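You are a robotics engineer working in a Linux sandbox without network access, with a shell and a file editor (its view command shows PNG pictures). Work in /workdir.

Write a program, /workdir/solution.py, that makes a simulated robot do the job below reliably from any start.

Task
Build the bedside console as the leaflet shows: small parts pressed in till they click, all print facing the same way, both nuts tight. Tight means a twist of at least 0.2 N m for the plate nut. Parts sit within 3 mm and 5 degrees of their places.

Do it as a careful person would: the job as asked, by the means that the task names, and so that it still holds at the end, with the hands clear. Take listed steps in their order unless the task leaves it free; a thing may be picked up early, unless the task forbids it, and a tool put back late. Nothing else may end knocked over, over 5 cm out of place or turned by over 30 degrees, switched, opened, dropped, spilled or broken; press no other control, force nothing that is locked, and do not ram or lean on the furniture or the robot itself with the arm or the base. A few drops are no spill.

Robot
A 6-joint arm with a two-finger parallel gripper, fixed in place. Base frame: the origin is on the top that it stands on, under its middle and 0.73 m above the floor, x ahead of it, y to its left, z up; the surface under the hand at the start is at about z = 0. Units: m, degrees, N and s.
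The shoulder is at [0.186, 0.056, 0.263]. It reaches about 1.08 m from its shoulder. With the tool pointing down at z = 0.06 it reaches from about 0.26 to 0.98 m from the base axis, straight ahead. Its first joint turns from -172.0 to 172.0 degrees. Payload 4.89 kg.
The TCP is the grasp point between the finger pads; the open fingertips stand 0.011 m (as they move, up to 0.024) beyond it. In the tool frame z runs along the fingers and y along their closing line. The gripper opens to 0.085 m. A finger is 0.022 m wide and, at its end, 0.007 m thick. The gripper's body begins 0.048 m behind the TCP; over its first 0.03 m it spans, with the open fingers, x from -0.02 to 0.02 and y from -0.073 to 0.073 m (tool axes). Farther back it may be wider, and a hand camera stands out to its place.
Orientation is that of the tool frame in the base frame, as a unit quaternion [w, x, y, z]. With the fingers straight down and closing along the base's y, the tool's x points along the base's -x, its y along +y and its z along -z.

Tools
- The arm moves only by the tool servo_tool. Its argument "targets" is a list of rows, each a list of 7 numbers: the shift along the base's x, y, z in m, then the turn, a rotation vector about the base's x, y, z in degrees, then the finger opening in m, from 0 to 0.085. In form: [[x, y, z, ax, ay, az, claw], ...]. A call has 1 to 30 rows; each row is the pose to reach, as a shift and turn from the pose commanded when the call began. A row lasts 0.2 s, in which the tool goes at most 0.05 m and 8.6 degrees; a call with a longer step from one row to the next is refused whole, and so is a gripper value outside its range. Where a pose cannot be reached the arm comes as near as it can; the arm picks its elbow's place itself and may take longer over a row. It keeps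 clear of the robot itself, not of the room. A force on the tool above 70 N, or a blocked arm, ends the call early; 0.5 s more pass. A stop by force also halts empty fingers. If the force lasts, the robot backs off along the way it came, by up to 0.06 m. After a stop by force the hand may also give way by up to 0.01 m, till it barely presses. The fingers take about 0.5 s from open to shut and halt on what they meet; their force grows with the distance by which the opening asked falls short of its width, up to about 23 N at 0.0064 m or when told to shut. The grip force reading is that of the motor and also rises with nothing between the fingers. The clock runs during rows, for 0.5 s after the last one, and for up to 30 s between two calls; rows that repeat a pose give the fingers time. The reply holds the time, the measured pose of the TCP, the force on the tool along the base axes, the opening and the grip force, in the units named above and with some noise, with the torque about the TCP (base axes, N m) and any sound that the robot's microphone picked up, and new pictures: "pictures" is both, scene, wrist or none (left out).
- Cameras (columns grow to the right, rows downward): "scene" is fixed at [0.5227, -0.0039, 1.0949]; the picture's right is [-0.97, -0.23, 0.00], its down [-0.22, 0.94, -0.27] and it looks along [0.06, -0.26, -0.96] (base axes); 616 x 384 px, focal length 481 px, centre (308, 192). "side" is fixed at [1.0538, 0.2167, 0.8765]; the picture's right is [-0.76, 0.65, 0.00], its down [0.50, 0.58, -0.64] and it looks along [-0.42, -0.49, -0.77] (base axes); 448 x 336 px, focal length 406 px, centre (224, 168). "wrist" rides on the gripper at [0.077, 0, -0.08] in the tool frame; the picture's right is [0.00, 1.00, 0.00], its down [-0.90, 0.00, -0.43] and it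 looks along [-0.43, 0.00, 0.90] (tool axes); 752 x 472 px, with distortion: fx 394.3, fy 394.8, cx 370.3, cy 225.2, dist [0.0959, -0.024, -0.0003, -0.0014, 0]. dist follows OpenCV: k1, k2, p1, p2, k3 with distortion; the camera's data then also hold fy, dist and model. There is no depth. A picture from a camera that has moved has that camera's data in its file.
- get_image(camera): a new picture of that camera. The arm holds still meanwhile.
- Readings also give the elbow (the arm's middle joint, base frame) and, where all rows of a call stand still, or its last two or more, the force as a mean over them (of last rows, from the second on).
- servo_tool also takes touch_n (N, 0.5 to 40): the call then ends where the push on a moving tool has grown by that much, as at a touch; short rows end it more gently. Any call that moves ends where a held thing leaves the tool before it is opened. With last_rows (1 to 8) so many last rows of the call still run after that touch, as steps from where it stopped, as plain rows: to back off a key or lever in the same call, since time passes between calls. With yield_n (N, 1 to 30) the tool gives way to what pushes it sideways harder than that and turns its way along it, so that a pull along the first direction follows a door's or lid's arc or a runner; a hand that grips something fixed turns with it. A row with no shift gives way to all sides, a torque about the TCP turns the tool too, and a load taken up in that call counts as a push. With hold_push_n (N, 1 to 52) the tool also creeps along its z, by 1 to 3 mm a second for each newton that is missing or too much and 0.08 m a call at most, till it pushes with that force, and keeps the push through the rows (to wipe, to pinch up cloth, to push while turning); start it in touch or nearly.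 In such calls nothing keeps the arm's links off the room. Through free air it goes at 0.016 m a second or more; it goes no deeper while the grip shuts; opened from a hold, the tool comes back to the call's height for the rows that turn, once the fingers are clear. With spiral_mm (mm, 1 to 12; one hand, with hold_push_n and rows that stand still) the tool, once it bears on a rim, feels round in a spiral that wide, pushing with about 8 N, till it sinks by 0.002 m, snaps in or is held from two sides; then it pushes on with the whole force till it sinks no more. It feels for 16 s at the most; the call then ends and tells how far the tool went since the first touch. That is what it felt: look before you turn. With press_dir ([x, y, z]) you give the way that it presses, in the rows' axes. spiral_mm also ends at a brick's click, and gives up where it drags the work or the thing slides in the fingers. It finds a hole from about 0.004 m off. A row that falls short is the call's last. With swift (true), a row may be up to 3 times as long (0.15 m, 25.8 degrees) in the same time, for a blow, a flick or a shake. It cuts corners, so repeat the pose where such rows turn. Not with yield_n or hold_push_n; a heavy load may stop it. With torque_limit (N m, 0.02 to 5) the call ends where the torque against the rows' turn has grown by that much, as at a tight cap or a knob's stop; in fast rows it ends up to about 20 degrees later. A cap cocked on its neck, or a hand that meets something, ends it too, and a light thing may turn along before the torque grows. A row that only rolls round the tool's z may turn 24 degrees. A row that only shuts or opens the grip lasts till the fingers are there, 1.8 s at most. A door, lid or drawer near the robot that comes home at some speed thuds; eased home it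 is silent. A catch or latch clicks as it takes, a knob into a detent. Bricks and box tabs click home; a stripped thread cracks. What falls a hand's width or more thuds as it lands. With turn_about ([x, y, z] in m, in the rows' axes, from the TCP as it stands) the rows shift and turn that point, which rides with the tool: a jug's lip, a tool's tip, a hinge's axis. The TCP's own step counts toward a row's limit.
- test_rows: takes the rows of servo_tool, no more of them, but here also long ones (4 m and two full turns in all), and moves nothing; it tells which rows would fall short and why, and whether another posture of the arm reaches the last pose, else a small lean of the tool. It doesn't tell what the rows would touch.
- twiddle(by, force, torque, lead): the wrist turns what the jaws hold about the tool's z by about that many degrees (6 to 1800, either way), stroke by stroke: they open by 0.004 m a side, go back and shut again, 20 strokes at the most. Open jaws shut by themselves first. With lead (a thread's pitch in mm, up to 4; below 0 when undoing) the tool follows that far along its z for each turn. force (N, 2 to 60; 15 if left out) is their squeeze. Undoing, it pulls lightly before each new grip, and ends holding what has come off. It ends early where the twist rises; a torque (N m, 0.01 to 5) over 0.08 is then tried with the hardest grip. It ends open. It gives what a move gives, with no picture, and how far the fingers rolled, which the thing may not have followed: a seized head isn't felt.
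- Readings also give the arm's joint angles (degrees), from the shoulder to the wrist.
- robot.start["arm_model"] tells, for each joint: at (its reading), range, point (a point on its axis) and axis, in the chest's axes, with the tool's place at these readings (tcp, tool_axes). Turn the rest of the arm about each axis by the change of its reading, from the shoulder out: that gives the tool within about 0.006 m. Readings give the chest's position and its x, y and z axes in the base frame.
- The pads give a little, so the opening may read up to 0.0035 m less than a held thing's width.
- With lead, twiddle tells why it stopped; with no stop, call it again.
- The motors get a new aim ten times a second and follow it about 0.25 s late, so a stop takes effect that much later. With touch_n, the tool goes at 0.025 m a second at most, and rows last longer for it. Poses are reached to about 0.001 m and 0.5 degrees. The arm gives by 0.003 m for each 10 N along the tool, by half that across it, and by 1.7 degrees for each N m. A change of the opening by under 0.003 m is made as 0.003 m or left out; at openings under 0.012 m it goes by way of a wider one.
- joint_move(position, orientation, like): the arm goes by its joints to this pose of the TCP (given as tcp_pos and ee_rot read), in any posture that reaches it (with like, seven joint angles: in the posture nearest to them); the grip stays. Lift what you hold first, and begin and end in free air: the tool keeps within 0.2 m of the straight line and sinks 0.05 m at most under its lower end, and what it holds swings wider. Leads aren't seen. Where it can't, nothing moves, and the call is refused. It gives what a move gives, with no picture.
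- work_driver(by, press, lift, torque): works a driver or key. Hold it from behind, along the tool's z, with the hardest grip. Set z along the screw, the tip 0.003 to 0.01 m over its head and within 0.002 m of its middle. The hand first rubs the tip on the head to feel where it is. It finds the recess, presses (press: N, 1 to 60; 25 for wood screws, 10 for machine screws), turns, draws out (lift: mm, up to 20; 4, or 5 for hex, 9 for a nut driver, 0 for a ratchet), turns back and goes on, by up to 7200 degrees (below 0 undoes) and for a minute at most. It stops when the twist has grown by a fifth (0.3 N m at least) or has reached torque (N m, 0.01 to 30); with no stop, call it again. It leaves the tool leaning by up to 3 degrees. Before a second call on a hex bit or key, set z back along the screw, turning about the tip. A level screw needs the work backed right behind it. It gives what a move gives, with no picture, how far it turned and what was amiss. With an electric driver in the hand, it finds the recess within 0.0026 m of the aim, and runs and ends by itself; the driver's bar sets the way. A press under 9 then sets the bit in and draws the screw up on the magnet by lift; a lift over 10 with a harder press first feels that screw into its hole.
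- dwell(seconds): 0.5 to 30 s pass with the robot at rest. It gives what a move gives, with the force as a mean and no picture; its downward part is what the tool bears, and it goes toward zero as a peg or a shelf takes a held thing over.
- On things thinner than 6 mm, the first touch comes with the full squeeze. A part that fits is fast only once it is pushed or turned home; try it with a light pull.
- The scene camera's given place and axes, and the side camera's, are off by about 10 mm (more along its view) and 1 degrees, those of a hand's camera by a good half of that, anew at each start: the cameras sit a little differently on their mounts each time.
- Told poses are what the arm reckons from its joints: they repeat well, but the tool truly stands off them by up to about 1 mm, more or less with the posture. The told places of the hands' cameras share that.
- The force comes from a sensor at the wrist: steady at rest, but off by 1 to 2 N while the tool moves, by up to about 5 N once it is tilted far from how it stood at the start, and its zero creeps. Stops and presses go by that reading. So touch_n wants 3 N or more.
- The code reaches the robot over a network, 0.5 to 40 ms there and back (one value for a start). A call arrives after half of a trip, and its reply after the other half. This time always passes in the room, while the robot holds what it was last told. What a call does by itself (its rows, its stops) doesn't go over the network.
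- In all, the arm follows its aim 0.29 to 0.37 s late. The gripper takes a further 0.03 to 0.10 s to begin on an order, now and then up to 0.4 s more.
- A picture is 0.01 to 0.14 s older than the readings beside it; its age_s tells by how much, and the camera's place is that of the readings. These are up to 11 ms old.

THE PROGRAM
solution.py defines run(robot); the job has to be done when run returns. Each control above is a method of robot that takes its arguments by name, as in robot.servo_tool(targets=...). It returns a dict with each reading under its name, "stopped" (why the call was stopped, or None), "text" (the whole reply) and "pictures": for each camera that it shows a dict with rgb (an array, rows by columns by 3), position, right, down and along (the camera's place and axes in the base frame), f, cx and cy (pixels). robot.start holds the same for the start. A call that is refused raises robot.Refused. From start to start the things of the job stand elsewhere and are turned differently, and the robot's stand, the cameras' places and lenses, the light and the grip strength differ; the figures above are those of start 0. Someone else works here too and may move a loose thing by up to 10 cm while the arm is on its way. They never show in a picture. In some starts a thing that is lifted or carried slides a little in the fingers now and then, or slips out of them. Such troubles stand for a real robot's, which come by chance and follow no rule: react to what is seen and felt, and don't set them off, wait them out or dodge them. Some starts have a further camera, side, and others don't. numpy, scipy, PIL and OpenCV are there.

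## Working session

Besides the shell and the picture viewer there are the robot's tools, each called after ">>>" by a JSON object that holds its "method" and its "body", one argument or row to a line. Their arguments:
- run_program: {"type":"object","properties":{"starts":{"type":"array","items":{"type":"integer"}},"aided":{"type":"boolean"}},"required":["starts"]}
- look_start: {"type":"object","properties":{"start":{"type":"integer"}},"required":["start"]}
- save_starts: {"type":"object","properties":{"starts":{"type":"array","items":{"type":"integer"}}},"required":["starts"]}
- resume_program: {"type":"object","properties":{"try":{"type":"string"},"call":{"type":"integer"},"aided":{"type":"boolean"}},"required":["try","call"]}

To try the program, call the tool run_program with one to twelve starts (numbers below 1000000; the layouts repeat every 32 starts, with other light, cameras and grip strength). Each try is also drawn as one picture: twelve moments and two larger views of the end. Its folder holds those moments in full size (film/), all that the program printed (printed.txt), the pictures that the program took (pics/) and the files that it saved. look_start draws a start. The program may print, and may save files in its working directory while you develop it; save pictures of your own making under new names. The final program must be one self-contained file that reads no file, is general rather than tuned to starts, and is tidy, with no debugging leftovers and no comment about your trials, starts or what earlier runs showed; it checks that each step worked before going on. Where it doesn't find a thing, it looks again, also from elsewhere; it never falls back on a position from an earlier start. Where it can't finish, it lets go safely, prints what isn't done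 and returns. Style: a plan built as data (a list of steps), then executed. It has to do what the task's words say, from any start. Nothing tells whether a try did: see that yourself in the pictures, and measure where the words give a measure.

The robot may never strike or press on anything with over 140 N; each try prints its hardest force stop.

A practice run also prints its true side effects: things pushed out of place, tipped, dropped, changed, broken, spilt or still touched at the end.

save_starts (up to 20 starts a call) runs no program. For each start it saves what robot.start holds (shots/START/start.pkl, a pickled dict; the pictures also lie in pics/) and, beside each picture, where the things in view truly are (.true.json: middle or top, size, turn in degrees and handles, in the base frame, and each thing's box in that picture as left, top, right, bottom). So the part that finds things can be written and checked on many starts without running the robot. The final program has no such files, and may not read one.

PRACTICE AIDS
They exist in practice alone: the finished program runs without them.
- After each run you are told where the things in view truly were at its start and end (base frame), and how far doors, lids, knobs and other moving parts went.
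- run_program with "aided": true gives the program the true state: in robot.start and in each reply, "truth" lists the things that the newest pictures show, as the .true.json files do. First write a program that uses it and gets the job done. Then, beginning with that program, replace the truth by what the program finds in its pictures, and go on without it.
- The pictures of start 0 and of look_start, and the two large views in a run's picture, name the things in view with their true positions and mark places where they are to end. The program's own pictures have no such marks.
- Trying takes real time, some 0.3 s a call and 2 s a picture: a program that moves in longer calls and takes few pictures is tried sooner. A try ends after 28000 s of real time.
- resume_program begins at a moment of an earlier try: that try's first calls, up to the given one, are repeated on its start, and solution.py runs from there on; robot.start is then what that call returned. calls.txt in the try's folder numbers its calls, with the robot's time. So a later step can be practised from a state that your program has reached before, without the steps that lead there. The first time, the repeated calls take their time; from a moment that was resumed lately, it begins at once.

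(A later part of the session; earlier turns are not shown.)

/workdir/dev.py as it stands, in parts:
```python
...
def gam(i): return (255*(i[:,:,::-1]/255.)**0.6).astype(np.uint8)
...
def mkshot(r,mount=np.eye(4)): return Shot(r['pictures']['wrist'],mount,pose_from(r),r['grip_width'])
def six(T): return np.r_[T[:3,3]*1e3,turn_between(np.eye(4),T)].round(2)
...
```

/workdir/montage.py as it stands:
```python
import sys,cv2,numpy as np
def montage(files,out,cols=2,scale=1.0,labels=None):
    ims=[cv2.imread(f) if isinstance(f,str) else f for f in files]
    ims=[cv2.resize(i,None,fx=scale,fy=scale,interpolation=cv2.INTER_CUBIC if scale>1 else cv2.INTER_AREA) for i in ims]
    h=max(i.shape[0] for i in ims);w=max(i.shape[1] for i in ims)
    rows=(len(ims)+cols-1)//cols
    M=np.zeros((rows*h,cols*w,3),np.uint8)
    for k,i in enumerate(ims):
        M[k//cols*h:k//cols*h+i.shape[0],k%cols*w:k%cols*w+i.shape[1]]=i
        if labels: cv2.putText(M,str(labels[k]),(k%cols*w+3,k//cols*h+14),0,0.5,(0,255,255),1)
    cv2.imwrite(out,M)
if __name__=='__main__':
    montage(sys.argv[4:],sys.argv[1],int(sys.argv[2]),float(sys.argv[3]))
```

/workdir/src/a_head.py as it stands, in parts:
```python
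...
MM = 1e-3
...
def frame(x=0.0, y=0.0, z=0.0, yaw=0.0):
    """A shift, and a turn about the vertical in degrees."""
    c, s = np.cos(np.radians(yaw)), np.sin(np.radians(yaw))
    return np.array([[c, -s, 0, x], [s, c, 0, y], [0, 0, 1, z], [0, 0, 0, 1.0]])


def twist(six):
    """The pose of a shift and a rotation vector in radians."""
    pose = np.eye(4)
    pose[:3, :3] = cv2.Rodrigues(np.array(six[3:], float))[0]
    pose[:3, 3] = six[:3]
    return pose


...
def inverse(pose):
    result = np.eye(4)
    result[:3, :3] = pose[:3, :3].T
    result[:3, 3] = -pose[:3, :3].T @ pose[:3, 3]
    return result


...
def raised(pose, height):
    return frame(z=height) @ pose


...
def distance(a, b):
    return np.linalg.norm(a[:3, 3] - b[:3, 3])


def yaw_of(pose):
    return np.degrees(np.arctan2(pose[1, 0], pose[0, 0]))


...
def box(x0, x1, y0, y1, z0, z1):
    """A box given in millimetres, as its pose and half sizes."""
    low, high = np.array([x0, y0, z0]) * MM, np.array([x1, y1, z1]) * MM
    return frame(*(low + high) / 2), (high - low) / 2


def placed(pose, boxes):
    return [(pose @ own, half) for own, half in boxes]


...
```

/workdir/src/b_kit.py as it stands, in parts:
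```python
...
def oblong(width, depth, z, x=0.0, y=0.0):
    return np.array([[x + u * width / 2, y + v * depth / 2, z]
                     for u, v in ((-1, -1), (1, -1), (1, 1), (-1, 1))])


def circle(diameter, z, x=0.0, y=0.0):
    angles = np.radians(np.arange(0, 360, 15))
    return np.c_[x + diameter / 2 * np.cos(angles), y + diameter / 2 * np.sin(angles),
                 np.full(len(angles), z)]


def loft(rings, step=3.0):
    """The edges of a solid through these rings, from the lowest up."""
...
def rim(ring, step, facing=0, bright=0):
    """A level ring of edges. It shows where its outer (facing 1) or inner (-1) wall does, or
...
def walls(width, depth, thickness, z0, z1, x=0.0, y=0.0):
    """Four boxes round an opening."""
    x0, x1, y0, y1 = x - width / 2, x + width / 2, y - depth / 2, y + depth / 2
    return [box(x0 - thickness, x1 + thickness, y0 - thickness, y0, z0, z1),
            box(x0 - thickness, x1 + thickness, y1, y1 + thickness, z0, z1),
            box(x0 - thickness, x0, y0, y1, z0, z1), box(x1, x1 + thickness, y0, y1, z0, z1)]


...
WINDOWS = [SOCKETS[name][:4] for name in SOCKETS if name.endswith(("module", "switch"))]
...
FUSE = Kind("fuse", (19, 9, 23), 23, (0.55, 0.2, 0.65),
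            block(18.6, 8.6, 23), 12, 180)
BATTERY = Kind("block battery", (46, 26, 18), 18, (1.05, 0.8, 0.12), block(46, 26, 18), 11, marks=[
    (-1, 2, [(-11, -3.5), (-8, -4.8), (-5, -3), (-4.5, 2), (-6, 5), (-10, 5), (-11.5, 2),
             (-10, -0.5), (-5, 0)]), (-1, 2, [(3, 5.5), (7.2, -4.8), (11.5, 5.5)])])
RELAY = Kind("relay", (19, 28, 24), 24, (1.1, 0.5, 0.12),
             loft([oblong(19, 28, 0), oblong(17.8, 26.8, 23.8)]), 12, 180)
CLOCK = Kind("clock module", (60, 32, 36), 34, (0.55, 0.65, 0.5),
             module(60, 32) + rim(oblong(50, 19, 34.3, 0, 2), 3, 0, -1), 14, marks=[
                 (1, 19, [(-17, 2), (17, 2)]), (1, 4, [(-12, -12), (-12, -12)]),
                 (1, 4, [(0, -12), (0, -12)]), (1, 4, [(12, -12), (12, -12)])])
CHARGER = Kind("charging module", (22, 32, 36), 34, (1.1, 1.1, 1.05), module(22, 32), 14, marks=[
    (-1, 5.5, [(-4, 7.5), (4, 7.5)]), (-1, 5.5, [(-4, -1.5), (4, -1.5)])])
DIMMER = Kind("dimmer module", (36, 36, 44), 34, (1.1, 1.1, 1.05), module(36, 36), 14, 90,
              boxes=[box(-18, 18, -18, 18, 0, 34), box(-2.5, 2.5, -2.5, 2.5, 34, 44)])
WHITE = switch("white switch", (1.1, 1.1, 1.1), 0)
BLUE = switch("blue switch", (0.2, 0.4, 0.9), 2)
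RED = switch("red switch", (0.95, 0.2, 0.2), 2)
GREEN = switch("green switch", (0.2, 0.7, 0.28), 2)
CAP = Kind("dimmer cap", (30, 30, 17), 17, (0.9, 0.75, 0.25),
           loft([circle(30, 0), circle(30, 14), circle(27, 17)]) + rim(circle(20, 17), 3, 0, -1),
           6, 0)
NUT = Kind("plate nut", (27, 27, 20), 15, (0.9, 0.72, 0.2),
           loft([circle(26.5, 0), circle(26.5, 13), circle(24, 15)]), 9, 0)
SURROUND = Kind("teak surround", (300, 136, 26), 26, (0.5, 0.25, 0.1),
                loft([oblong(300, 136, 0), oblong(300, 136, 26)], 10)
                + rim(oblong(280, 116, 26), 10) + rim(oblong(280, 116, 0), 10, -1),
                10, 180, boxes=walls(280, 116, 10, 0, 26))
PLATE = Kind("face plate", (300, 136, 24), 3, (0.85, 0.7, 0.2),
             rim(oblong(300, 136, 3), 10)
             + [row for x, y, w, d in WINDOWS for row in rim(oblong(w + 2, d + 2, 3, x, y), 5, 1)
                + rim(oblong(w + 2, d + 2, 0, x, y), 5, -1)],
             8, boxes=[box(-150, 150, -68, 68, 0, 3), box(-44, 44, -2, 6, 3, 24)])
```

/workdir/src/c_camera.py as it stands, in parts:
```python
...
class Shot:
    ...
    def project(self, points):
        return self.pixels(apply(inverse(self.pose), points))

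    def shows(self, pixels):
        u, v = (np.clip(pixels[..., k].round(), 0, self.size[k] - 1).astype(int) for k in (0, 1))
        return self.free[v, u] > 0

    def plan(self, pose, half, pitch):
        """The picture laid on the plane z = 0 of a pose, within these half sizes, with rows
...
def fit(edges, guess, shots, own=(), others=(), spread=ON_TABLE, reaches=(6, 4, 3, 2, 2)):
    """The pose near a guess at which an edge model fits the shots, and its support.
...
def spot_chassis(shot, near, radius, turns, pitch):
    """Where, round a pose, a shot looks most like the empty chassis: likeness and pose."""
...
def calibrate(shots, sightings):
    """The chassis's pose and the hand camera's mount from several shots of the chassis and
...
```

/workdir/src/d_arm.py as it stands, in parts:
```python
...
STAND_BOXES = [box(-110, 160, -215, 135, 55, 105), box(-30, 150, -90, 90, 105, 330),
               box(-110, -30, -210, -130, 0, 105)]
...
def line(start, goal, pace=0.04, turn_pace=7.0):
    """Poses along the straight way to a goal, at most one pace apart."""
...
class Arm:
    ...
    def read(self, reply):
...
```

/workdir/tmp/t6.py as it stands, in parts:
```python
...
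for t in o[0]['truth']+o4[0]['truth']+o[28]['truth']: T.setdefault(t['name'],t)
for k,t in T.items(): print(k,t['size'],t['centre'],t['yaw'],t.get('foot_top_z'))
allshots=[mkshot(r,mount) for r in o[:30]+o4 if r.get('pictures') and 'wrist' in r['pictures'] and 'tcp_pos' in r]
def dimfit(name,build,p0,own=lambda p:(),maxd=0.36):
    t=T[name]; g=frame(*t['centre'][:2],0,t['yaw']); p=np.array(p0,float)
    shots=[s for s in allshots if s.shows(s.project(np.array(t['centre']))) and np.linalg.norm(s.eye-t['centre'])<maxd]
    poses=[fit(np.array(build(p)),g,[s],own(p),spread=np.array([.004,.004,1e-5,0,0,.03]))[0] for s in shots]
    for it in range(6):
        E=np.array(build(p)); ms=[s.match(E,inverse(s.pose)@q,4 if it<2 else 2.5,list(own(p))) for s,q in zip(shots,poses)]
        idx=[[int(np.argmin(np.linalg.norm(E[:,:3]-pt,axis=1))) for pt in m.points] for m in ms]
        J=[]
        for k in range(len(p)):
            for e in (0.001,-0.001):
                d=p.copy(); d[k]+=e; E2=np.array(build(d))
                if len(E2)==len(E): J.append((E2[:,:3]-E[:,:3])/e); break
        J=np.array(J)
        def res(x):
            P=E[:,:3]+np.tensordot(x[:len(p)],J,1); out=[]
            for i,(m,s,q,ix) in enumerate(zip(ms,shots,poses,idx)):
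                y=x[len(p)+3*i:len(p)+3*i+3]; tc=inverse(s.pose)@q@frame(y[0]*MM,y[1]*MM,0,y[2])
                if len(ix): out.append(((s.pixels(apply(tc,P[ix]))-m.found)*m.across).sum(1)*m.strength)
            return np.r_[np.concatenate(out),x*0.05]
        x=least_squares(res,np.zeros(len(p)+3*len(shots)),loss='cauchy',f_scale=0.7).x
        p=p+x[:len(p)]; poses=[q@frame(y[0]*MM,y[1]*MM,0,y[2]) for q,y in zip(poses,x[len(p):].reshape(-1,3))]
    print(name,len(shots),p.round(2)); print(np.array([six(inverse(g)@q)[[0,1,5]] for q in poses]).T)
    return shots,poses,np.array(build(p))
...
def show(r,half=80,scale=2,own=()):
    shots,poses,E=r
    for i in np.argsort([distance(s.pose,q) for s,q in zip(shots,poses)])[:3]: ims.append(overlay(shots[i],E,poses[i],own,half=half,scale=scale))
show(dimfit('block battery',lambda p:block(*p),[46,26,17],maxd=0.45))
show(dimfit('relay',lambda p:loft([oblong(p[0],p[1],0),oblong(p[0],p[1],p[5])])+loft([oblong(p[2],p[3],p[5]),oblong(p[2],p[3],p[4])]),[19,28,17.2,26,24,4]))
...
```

View /workdir/runs/008_start8/film.png

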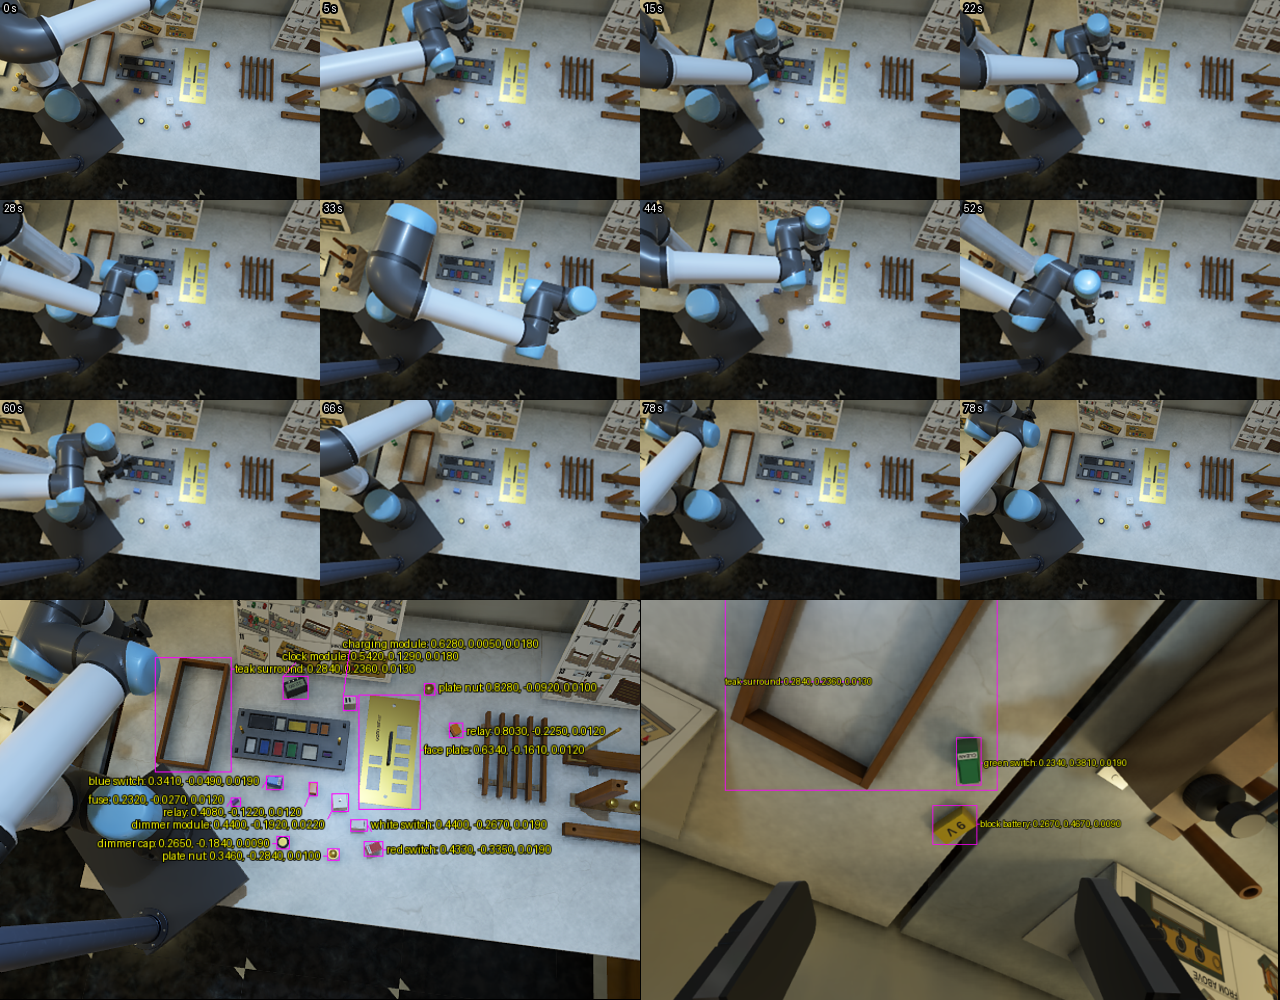

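View /workdir/tmp/m1.png

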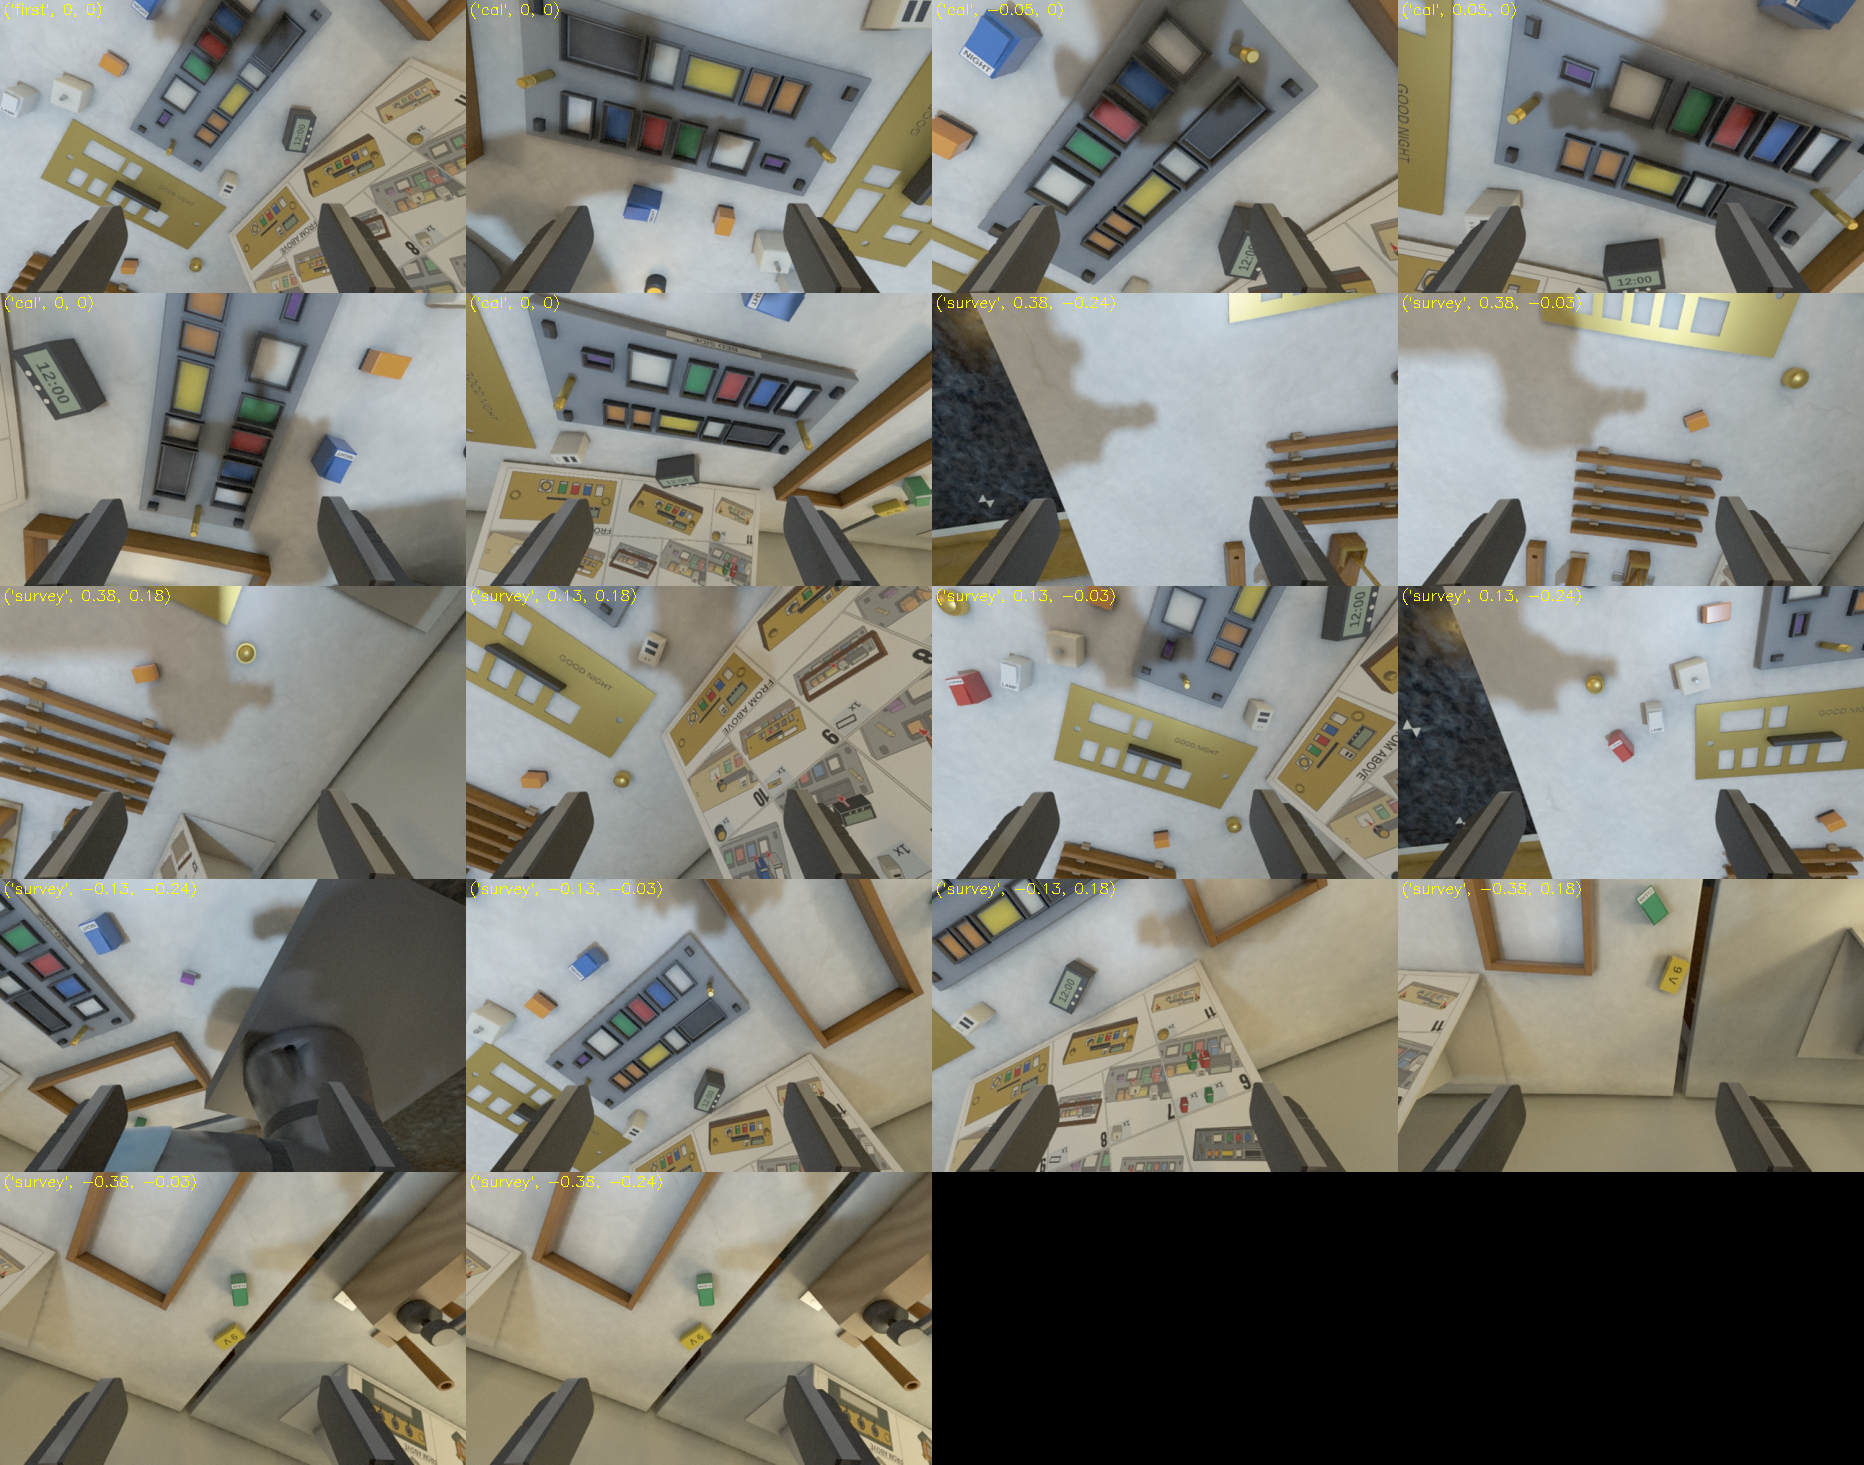

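```bash
cd /workdir; cat >> dev.py <<'E'
KINDS={k.name:k for k in (FUSE,BATTERY,RELAY,CLOCK,CHARGER,DIMMER,WHITE,BLUE,RED,GREEN,CAP,NUT,SURROUND,PLATE)}
def truth_of(k):
    seen={}
    for f in glob.glob(f'/workdir/shots/{k%32}/pics/*.true.json'):
        for t in json.load(open(f))['things']: seen[(t['name'],tuple(t['centre']))]=t
    return list(seen.values())
def load(k,run='008'):
    import os
    ch,o=pickle.load(open(f'/workdir/runs/{run}_start{k}/out.pkl','rb')); f=f'/workdir/tmp/cal_{run}_{k}.pkl'
    if not os.path.exists(f):
        shots=[mkshot(r) for r in o[:6]]
        sg=[spot_chassis(s,ch,0.04,range(-4,5,2),0.002) for s in shots]
        c,m,sup=calibrate(shots,[p for _,p in sg]); print(k,np.round([s for s,_ in sg],2),six(c)[:3],round(yaw_of(c),2),six(m),round(sup,2)); pickle.dump((c,m),open(f,'wb'))
    c,m=pickle.load(open(f,'rb'))
    return c,m,[mkshot(r,m) for r in o]
E
cat > tmp/t10.py <<'E'
exec(open('/workdir/dev.py').read())
ims=[]
for k in (0,2,6,8,11,15):
    ch,m,shots=load(k)
    leaf=ch@frame(-0.04,0.208)@twist([0,0,0,np.radians(64),0,0])@frame(0,0.15)
    acc=[]
    for s in shots:
        im,cov=s.plan(leaf,(0.26,0.2),0.001); acc.append((cov.sum(),im*cov[...,None]))
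    acc.sort(key=lambda a:-a[0])
    for _,im in acc[:2]:
        im=gam(im)[::-1].copy()
        for v in range(0,521,20): cv2.line(im,(v,0),(v,8 if v%100!=60 else 400),(0,0,255))
        for v in range(10,401,20): cv2.line(im,(0,v),(8 if v%100!=50 else 520,v),(0,0,255))
        ims.append(im)
montage(ims,'tmp/m1.png',4,0.9)
E
python3 tmp/t10.py
```

```text
0 [0.78 0.72 0.66 0.71 0.71 0.72] [ 601.48 -329.7    -0.84] -179.96 [ 2.89  5.85 -6.01  0.19  0.01  0.05] 0.91
2 [0.76 0.77 0.7  0.73 0.78 0.71] [ 600.08 -228.69   -0.24] 179.81 [ 6.31 -2.69  4.62  0.3  -0.32  0.53] 0.84
6 [0.79 0.78 0.72 0.71 0.79 0.68] [ 450.51 -280.83   -0.87] -179.96 [-0.81  1.17  3.02  0.08 -0.26 -0.12] 0.87
8 [0.77 0.77 0.73 0.71 0.74 0.74] [446.19  20.61   0.34] -45.0 [ 5.38 -3.84  4.62  0.09 -0.69  0.68] 0.85
11 [0.81 0.76 0.7  0.76 0.75 0.76] [ 699.83 -329.13   -0.93] -179.95 [-0.21  0.56  7.43 -0.38  0.    0.15] 0.87
15 [0.75 0.76 0.68 0.74 0.76 0.69] [479.88 156.08  -0.64] -135.03 [ 1.78  4.35  3.22  0.23  0.27 -0.06] 0.86
```

View /workdir/tmp/m1.png

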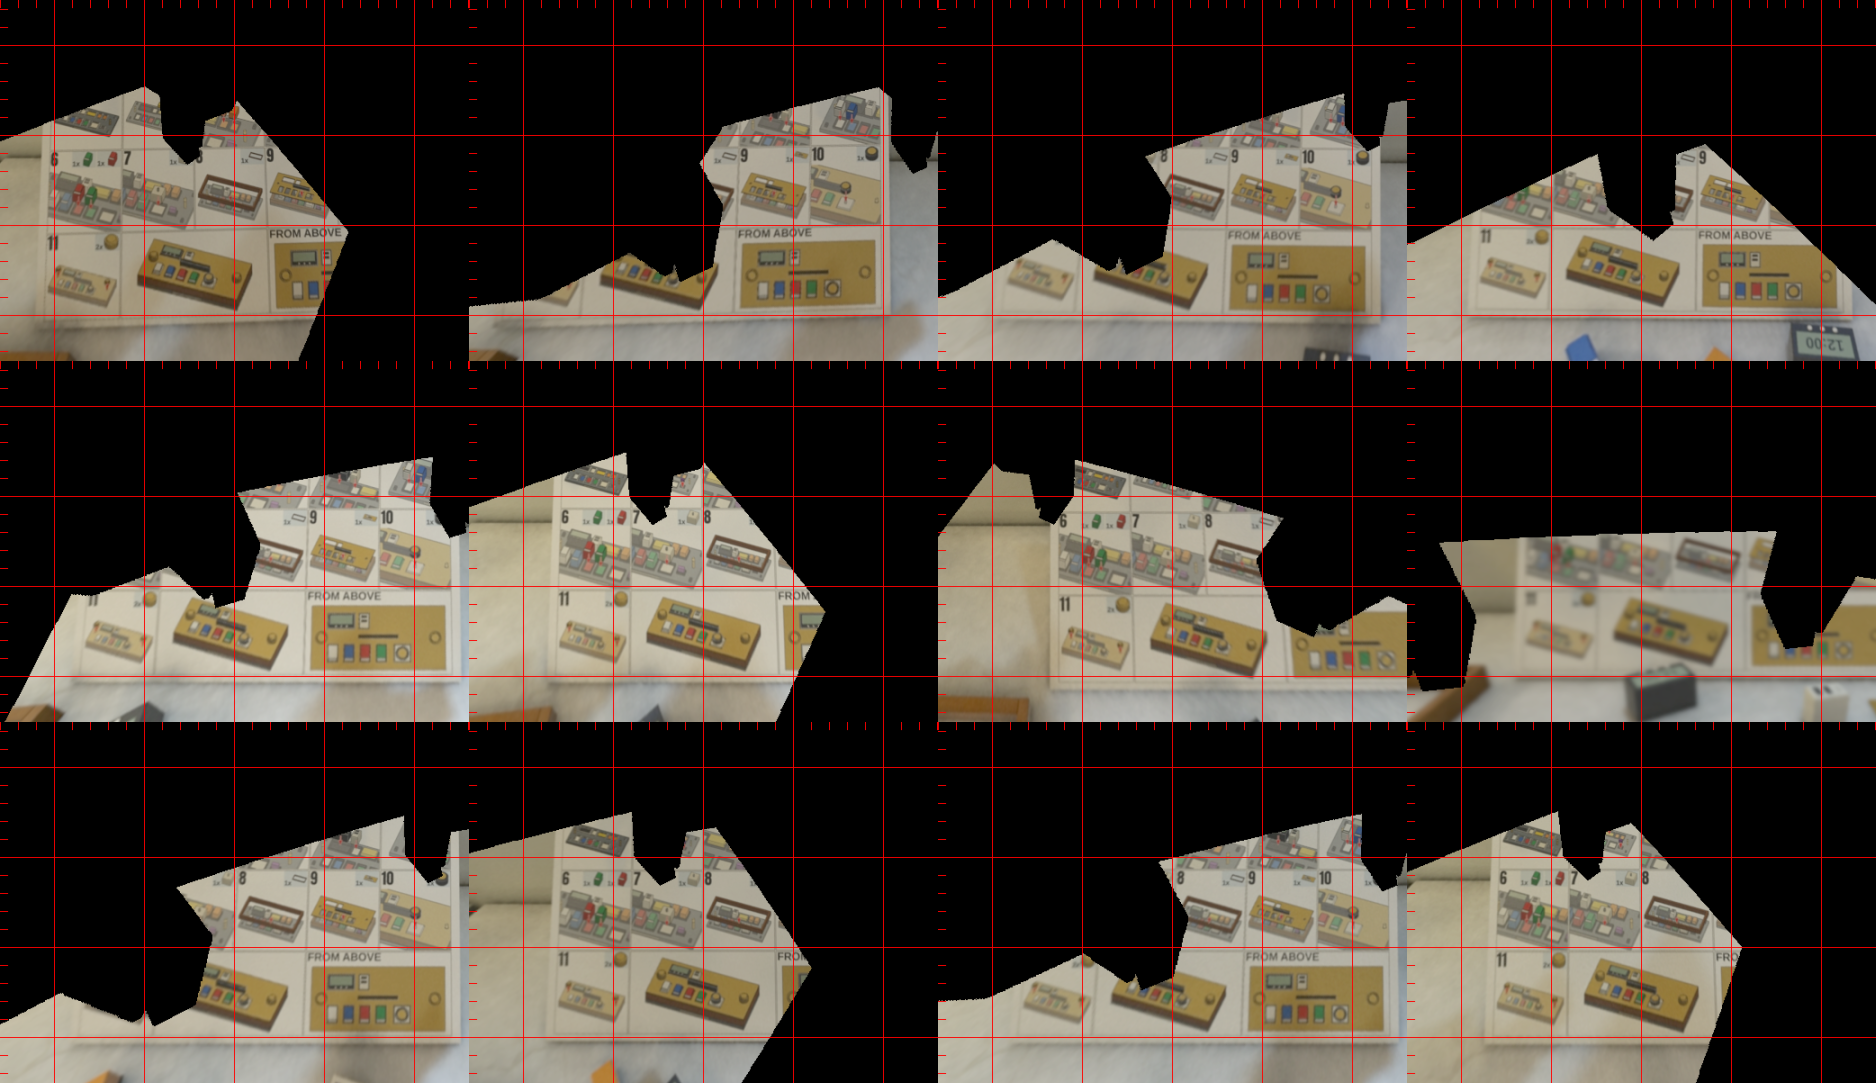

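```bash
cd /workdir; cat > tmp/t11.py <<'E'
exec(open('/workdir/dev.py').read())
res={}; ims=[]
for k in (0,2,6,8,11,15):
    ch,m,shots=load(k)
    white=np.median([np.median(s.rgb[s.free>0][::7],axis=0) for s in shots[6:]],axis=0); print(k,white)
    T=truth_of(k); row=[]
    for t in sorted(T,key=lambda t:t['name']):
        K=KINDS[t['name']]; g=frame(*t['centre'][:2],ch[2,3],t['yaw'])
        others=[b for u in T if u is not t for b in placed(frame(*u['centre'][:2],0,u['yaw']),KINDS[u['name']].boxes)]+STAND_BOXES
        vis=sorted([s for s in shots if s.shows(s.project(g[:3,3]+[0,0,0.02]))],key=lambda s:distance(s.pose,g))[:4]
        if not vis: print('unseen',k,t['name']); continue
        p,sup=fit(K.edges,g,vis,K.boxes if K.large else (),others,reaches=(4,3,2,2))
        cols=[]; acc=0;n=0
        for s in vis:
            im,cov=s.plan(raised(p,K.top*MM),(K.size[0]*0.35*MM,K.size[1]*0.35*MM),0.001)
            if K is SURROUND: im,cov=s.plan(raised(p,K.top*MM)@frame(0,0.063),(0.1,0.002),0.001)
            if cov.sum()>10: cols.append(np.median(im[cov],axis=0)/white)
            im,cov=s.plan(raised(p,K.top*MM),(0.035,0.025),0.0005); acc=acc+im*cov[...,None].astype(float); n=n+cov[...,None]
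        if not K.large: row.append(gam((acc/np.maximum(n,1)).astype(np.uint8))[::-1])
        res.setdefault(K.name,[]).append((np.mean(cols,0),sup,six(inverse(g)@p)[[0,1,2,5]],len(vis)))
    ims+=row
for n,r in res.items():
    c=np.array([x[0] for x in r]); print('%-16s'%n,np.median(c,0).round(2),'rg',np.log(c[:,0]/c[:,1]).round(2)[:6],'bg',np.log(c[:,2]/c[:,1]).round(2)[:6],'sup',np.round([x[1] for x in r],2)[:6],np.abs([x[2] for x in r]).max(0))
montage(ims,'tmp/m1.png',14,0.95)
E
python3 tmp/t11.py
```

```text
0 [111. 105.  87.]
2 [118.5 116.5  97. ]
6 [148.  149.  131.5]
8 [116.  111.5  89.5]
unseen 8 dimmer cap
11 [124.5 127.5 111. ]
15 [126.5 123.  104. ]
block battery    [1.28 1.09 0.35] rg [0.15 0.16 0.17 0.19 0.2  0.16] bg [-1.12 -1.1  -1.2  -1.36 -0.92 -1.19] sup [0.76 0.59 0.65 0.72 0.71 0.68] [1.53 1.97 0.71 1.3 ]
blue switch      [0.39 0.68 1.42] rg [-0.43 -0.59 -0.52 -0.59 -0.56 -0.42] bg [0.74 0.82 0.77 0.9  0.83 0.67] sup [0.8  0.72 0.79 0.75 0.81 0.75] [1.08 1.57 1.63 0.63]
charging module  [1.05 1.05 1.17] rg [-0.05  0.01 -0.01 -0.05  0.04 -0.11] bg [0.12 0.06 0.07 0.14 0.04 0.16] sup [0.64 0.62 0.65 0.65 0.78 0.72] [1.31 1.28 2.13 1.06]
clock module     [0.7  0.8  0.78] rg [-0.15 -0.14 -0.1  -0.17 -0.1  -0.17] bg [-0.04  0.03 -0.11  0.03 -0.05  0.02] sup [0.84 0.68 0.77 0.8  0.78 0.83] [1.57 1.92 2.24 0.53]
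dimmer cap       [1.27 1.09 0.61] rg [0.08 0.03 0.15 0.25 0.08] bg [-0.51 -0.37 -0.69 -0.96 -0.55] sup [0.86 0.83 0.9  0.83 0.85] [1.02 2.04 0.38 6.53]
dimmer module    [1.34 1.44 1.78] rg [-0.14 -0.1   0.02 -0.08 -0.04 -0.09] bg [0.25 0.27 0.03 0.19 0.15 0.17] sup [0.84 0.67 0.76 0.75 0.73 0.69] [1.51 1.78 0.93 1.1 ]
face plate       [0.86 0.87 0.6 ] rg [-0.02  0.02 -0.    0.07  0.06 -0.02] bg [-0.4  -0.35 -0.41 -0.54 -0.49 -0.38] sup [0.94 0.89 0.92 0.9  0.89 0.9 ] [0.95 1.14 0.77 0.4 ]
fuse             [0.88 0.56 1.2 ] rg [0.41 0.47 0.45 0.49 0.48 0.45] bg [0.76 0.77 0.72 1.13 0.72 0.57] sup [0.85 0.8  0.79 0.86 0.8  0.78] [1.63 1.41 0.37 1.76]
green switch     [0.43 0.91 0.59] rg [-0.79 -0.57 -0.47 -0.87 -0.87 -0.87] bg [-0.43 -0.35 -0.44 -0.45 -0.34 -0.45] sup [0.77 0.69 0.77 0.79 0.73 0.7 ] [1.85 0.38 0.97 0.64]
plate nut        [0.73 0.62 0.31] rg [0.1  0.13 0.15 0.2  0.16 0.19] bg [-0.68 -0.75 -0.65 -0.74 -0.7  -0.77] sup [0.77 0.77 0.73 0.69 0.79 0.8 ] [1.43 1.47 0.53 4.5 ]
red switch       [1.16 0.42 0.46] rg [0.85 1.09 1.04 1.09 0.84 1.07] bg [ 0.35  0.03 -0.02  0.2   0.28 -0.05] sup [0.88 0.74 0.81 0.75 0.84 0.72] [0.87 1.33 0.75 0.4 ]
relay            [1.2  0.68 0.23] rg [0.51 0.4  0.55 0.56 0.55 0.33] bg [-1.11 -0.49 -1.06 -1.06 -1.16 -0.32] sup [0.76 0.76 0.72 0.75 0.75 0.79] [1.28 1.71 0.89 1.21]
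teak surround    [0.77 0.5  0.25] rg [0.4  0.44 0.46 0.46 0.48 0.41] bg [-0.65 -0.63 -0.68 -0.67 -0.72 -0.62] sup [0.87 0.75 0.82 0.76 0.81 0.83] [1.12 1.55 0.42 0.42]
white switch     [1.29 1.3  1.49] rg [-0.03  0.   -0.05 -0.13  0.08 -0.02] bg [ 0.13  0.14  0.15  0.28 -0.01  0.11] sup [0.77 0.68 0.71 0.76 0.69 0.75] [1.61 1.32 0.94 0.87]
```

View /workdir/tmp/m1.png

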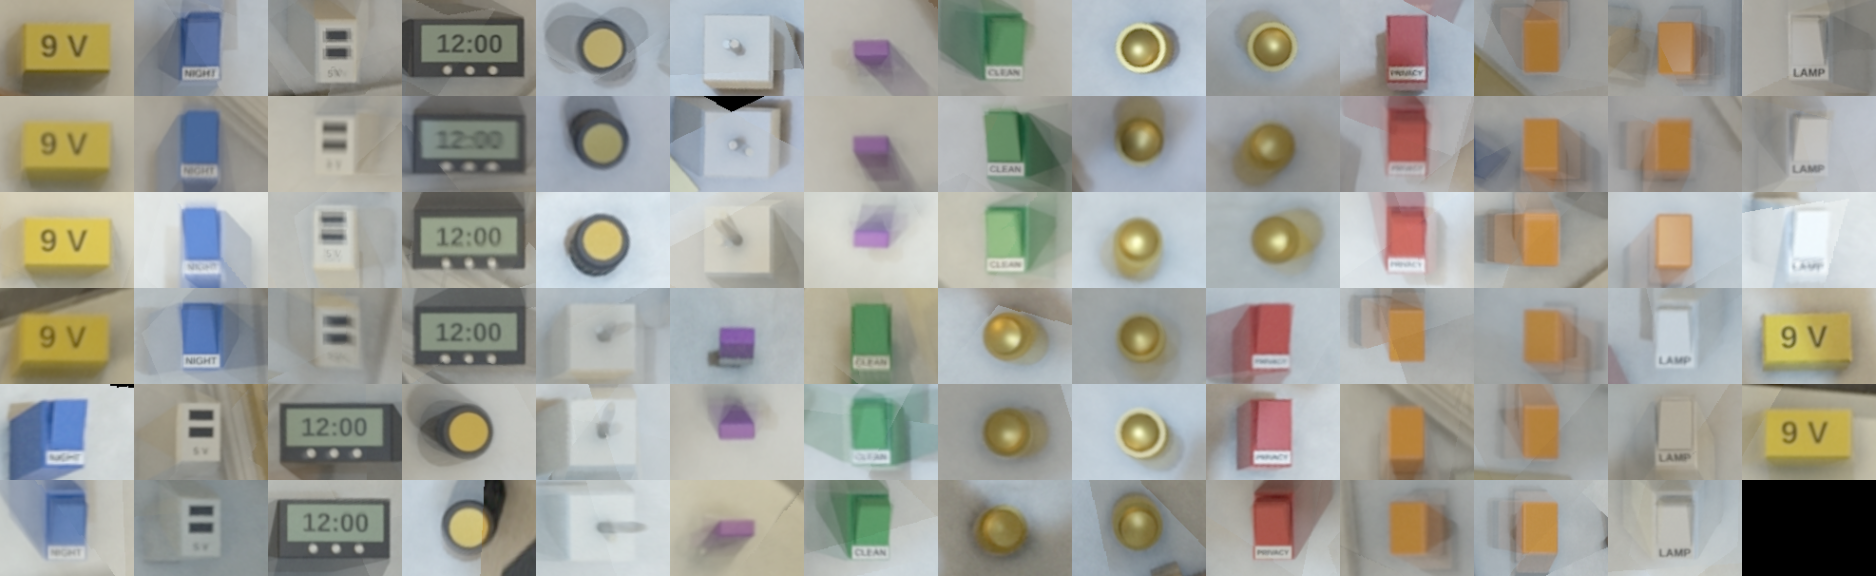

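```bash
cd /workdir; python3 tmp/t5.py >/dev/null; python3 - <<'E'
s=open('tmp/t6.py').read()
s=s[:s.index("show(dimfit('block battery'")]
s=s.replace("g=frame(*t['centre'][:2],0,t['yaw'])","g=frame(*t['centre'][:2],ch[2,3],t['yaw'])").replace("for k,t in T.items(): print","for k,t in []: print").replace("; print(np.array([six(inverse(g)@q)[[0,1,5]] for q in poses]).T)","")
s+='''
print(ch[2,3])
def sw(p):
    ring=oblong(p[3],p[5]-p[4],0,0,(p[4]+p[5])/2); ring[:,2]=[p[6],p[6],p[7],p[7]]
    return loft([oblong(22,36,0),oblong(22,36,p[0]),oblong(22-p[2],36-p[2],p[1])])+rim(ring,3)
for n in ('red switch','blue switch','white switch','green switch'): 
    r=dimfit(n,sw,[32.5,34,2,17,-9,15,35.5,38],lambda p:[box(-8,8,-5,15,0,36)],maxd=0.25)
    if n[0] in 'rw': show(r,70,3,[box(-8,8,-5,15,0,36)])
show(dimfit('dimmer module',lambda p:loft([oblong(36,36,0),oblong(36,36,p[0]),oblong(36-p[2],36-p[2],p[1])])+rim(circle(p[3],p[4]),3),[30.5,32,2,5,44],maxd=0.25),70,3)
show(dimfit('charging module',lambda p:loft([oblong(22,32,0),oblong(22,32,p[0]),oblong(22-p[2],32-p[2],p[1])])+rim(oblong(p[3],p[4],p[1],0,p[5]),3,0,1)+rim(oblong(p[3],p[4],p[1],0,p[6]),3,0,1),[33.5,35.5,2,13,5.5,7.5,-1.5],maxd=0.25),70,3)
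show(dimfit('clock module',lambda p:loft([oblong(60,32,0),oblong(60,32,p[0]),oblong(60-p[2],32-p[2],p[1])])+rim(oblong(p[3],p[4],p[5],0,p[6]),3,0,-1),[33.5,35,2,50.7,19.5,35.5,2.4],maxd=0.25),70,3)
show(dimfit('block battery',lambda p:loft([oblong(p[3],p[4],0),oblong(*p[:3])]),[44.5,24.3,17.8,45,25],maxd=0.45),70,3)
show(dimfit('relay',lambda p:loft([oblong(p[0],p[1],0),oblong(p[2],p[3],p[4])]),[19,28,18.5,27.3,23]),70,3)
show(dimfit('fuse',lambda p:loft([oblong(p[3],p[4],0),oblong(*p[:3])]),[18.4,8.6,22.6,19,9]),70,3)
dimfit('dimmer cap',lambda p:loft([circle(p[0],0),circle(p[1],p[2])])+rim(circle(p[3],p[4]),3,0,-1),[30,29,15,20,17])
dimfit('plate nut',lambda p:loft([circle(p[0],0),circle(p[0],p[1])])+rim(circle(p[2],p[3]),3),[26,14,20,15])
montage(ims,'tmp/m1.png',6,0.75)
dimfit('teak surround',lambda p:loft([oblong(p[0],p[1],0),oblong(p[0],p[1],p[2])],10)+rim(oblong(p[3],p[4],p[2]),10)+rim(oblong(p[3],p[4],0),10,-1),[300,136,25,280,116],lambda p:walls(p[3]+2,p[4]+2,8,0,p[2]-1),0.45)
dimfit('face plate',lambda p:rim(oblong(p[0],p[1],p[2]),10)+[row for x, y, w, d in WINDOWS for row in rim(oblong(w + p[3], d + p[3], 0, x, y), 5, -1)+ rim(oblong(w + p[3], d + p[3], p[2], x, y), 5, 1)],[300,136,3,2],lambda p:PLATE.boxes[1:],0.45)
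'''
open('tmp/t6b.py','w').write(s)
E
python3 tmp/t6b.py
```

```text
-0.0007284945352944406
red switch 4 [30.06 32.66  1.76 17.35 -9.68 15.81 33.55 36.74]
blue switch 5 [30.54 32.22  1.9  17.32 -9.9  15.91 32.63 37.61]
white switch 9 [31.24 33.07  1.79 17.22 -9.13 15.65 34.02 37.97]
green switch 3 [30.21 31.95  1.96 17.35 -9.88 15.73 32.5  37.31]
dimmer module 7 [30.37 32.41  1.68  3.94 43.45]
charging module 3 [33.44 35.29  1.56 13.02  5.53  9.   -0.07]
clock module 2 [33.08 34.97  1.54 50.82 19.52 35.38  2.57]
block battery 4 [44.59 24.4  15.86 46.9  25.81]
relay 5 [18.84 24.99 18.75 27.15 23.85]
fuse 6 [18.41  8.58 21.65 18.64  8.62]
dimmer cap 9 [29.64 30.15 14.7  20.31 17.1 ]
plate nut 3 [27.25 14.21 21.23 15.95]
teak surround 5 [300.78 136.41  25.05 281.68 117.15]
face plate 6 [300.19 136.05   2.92   2.61]
```

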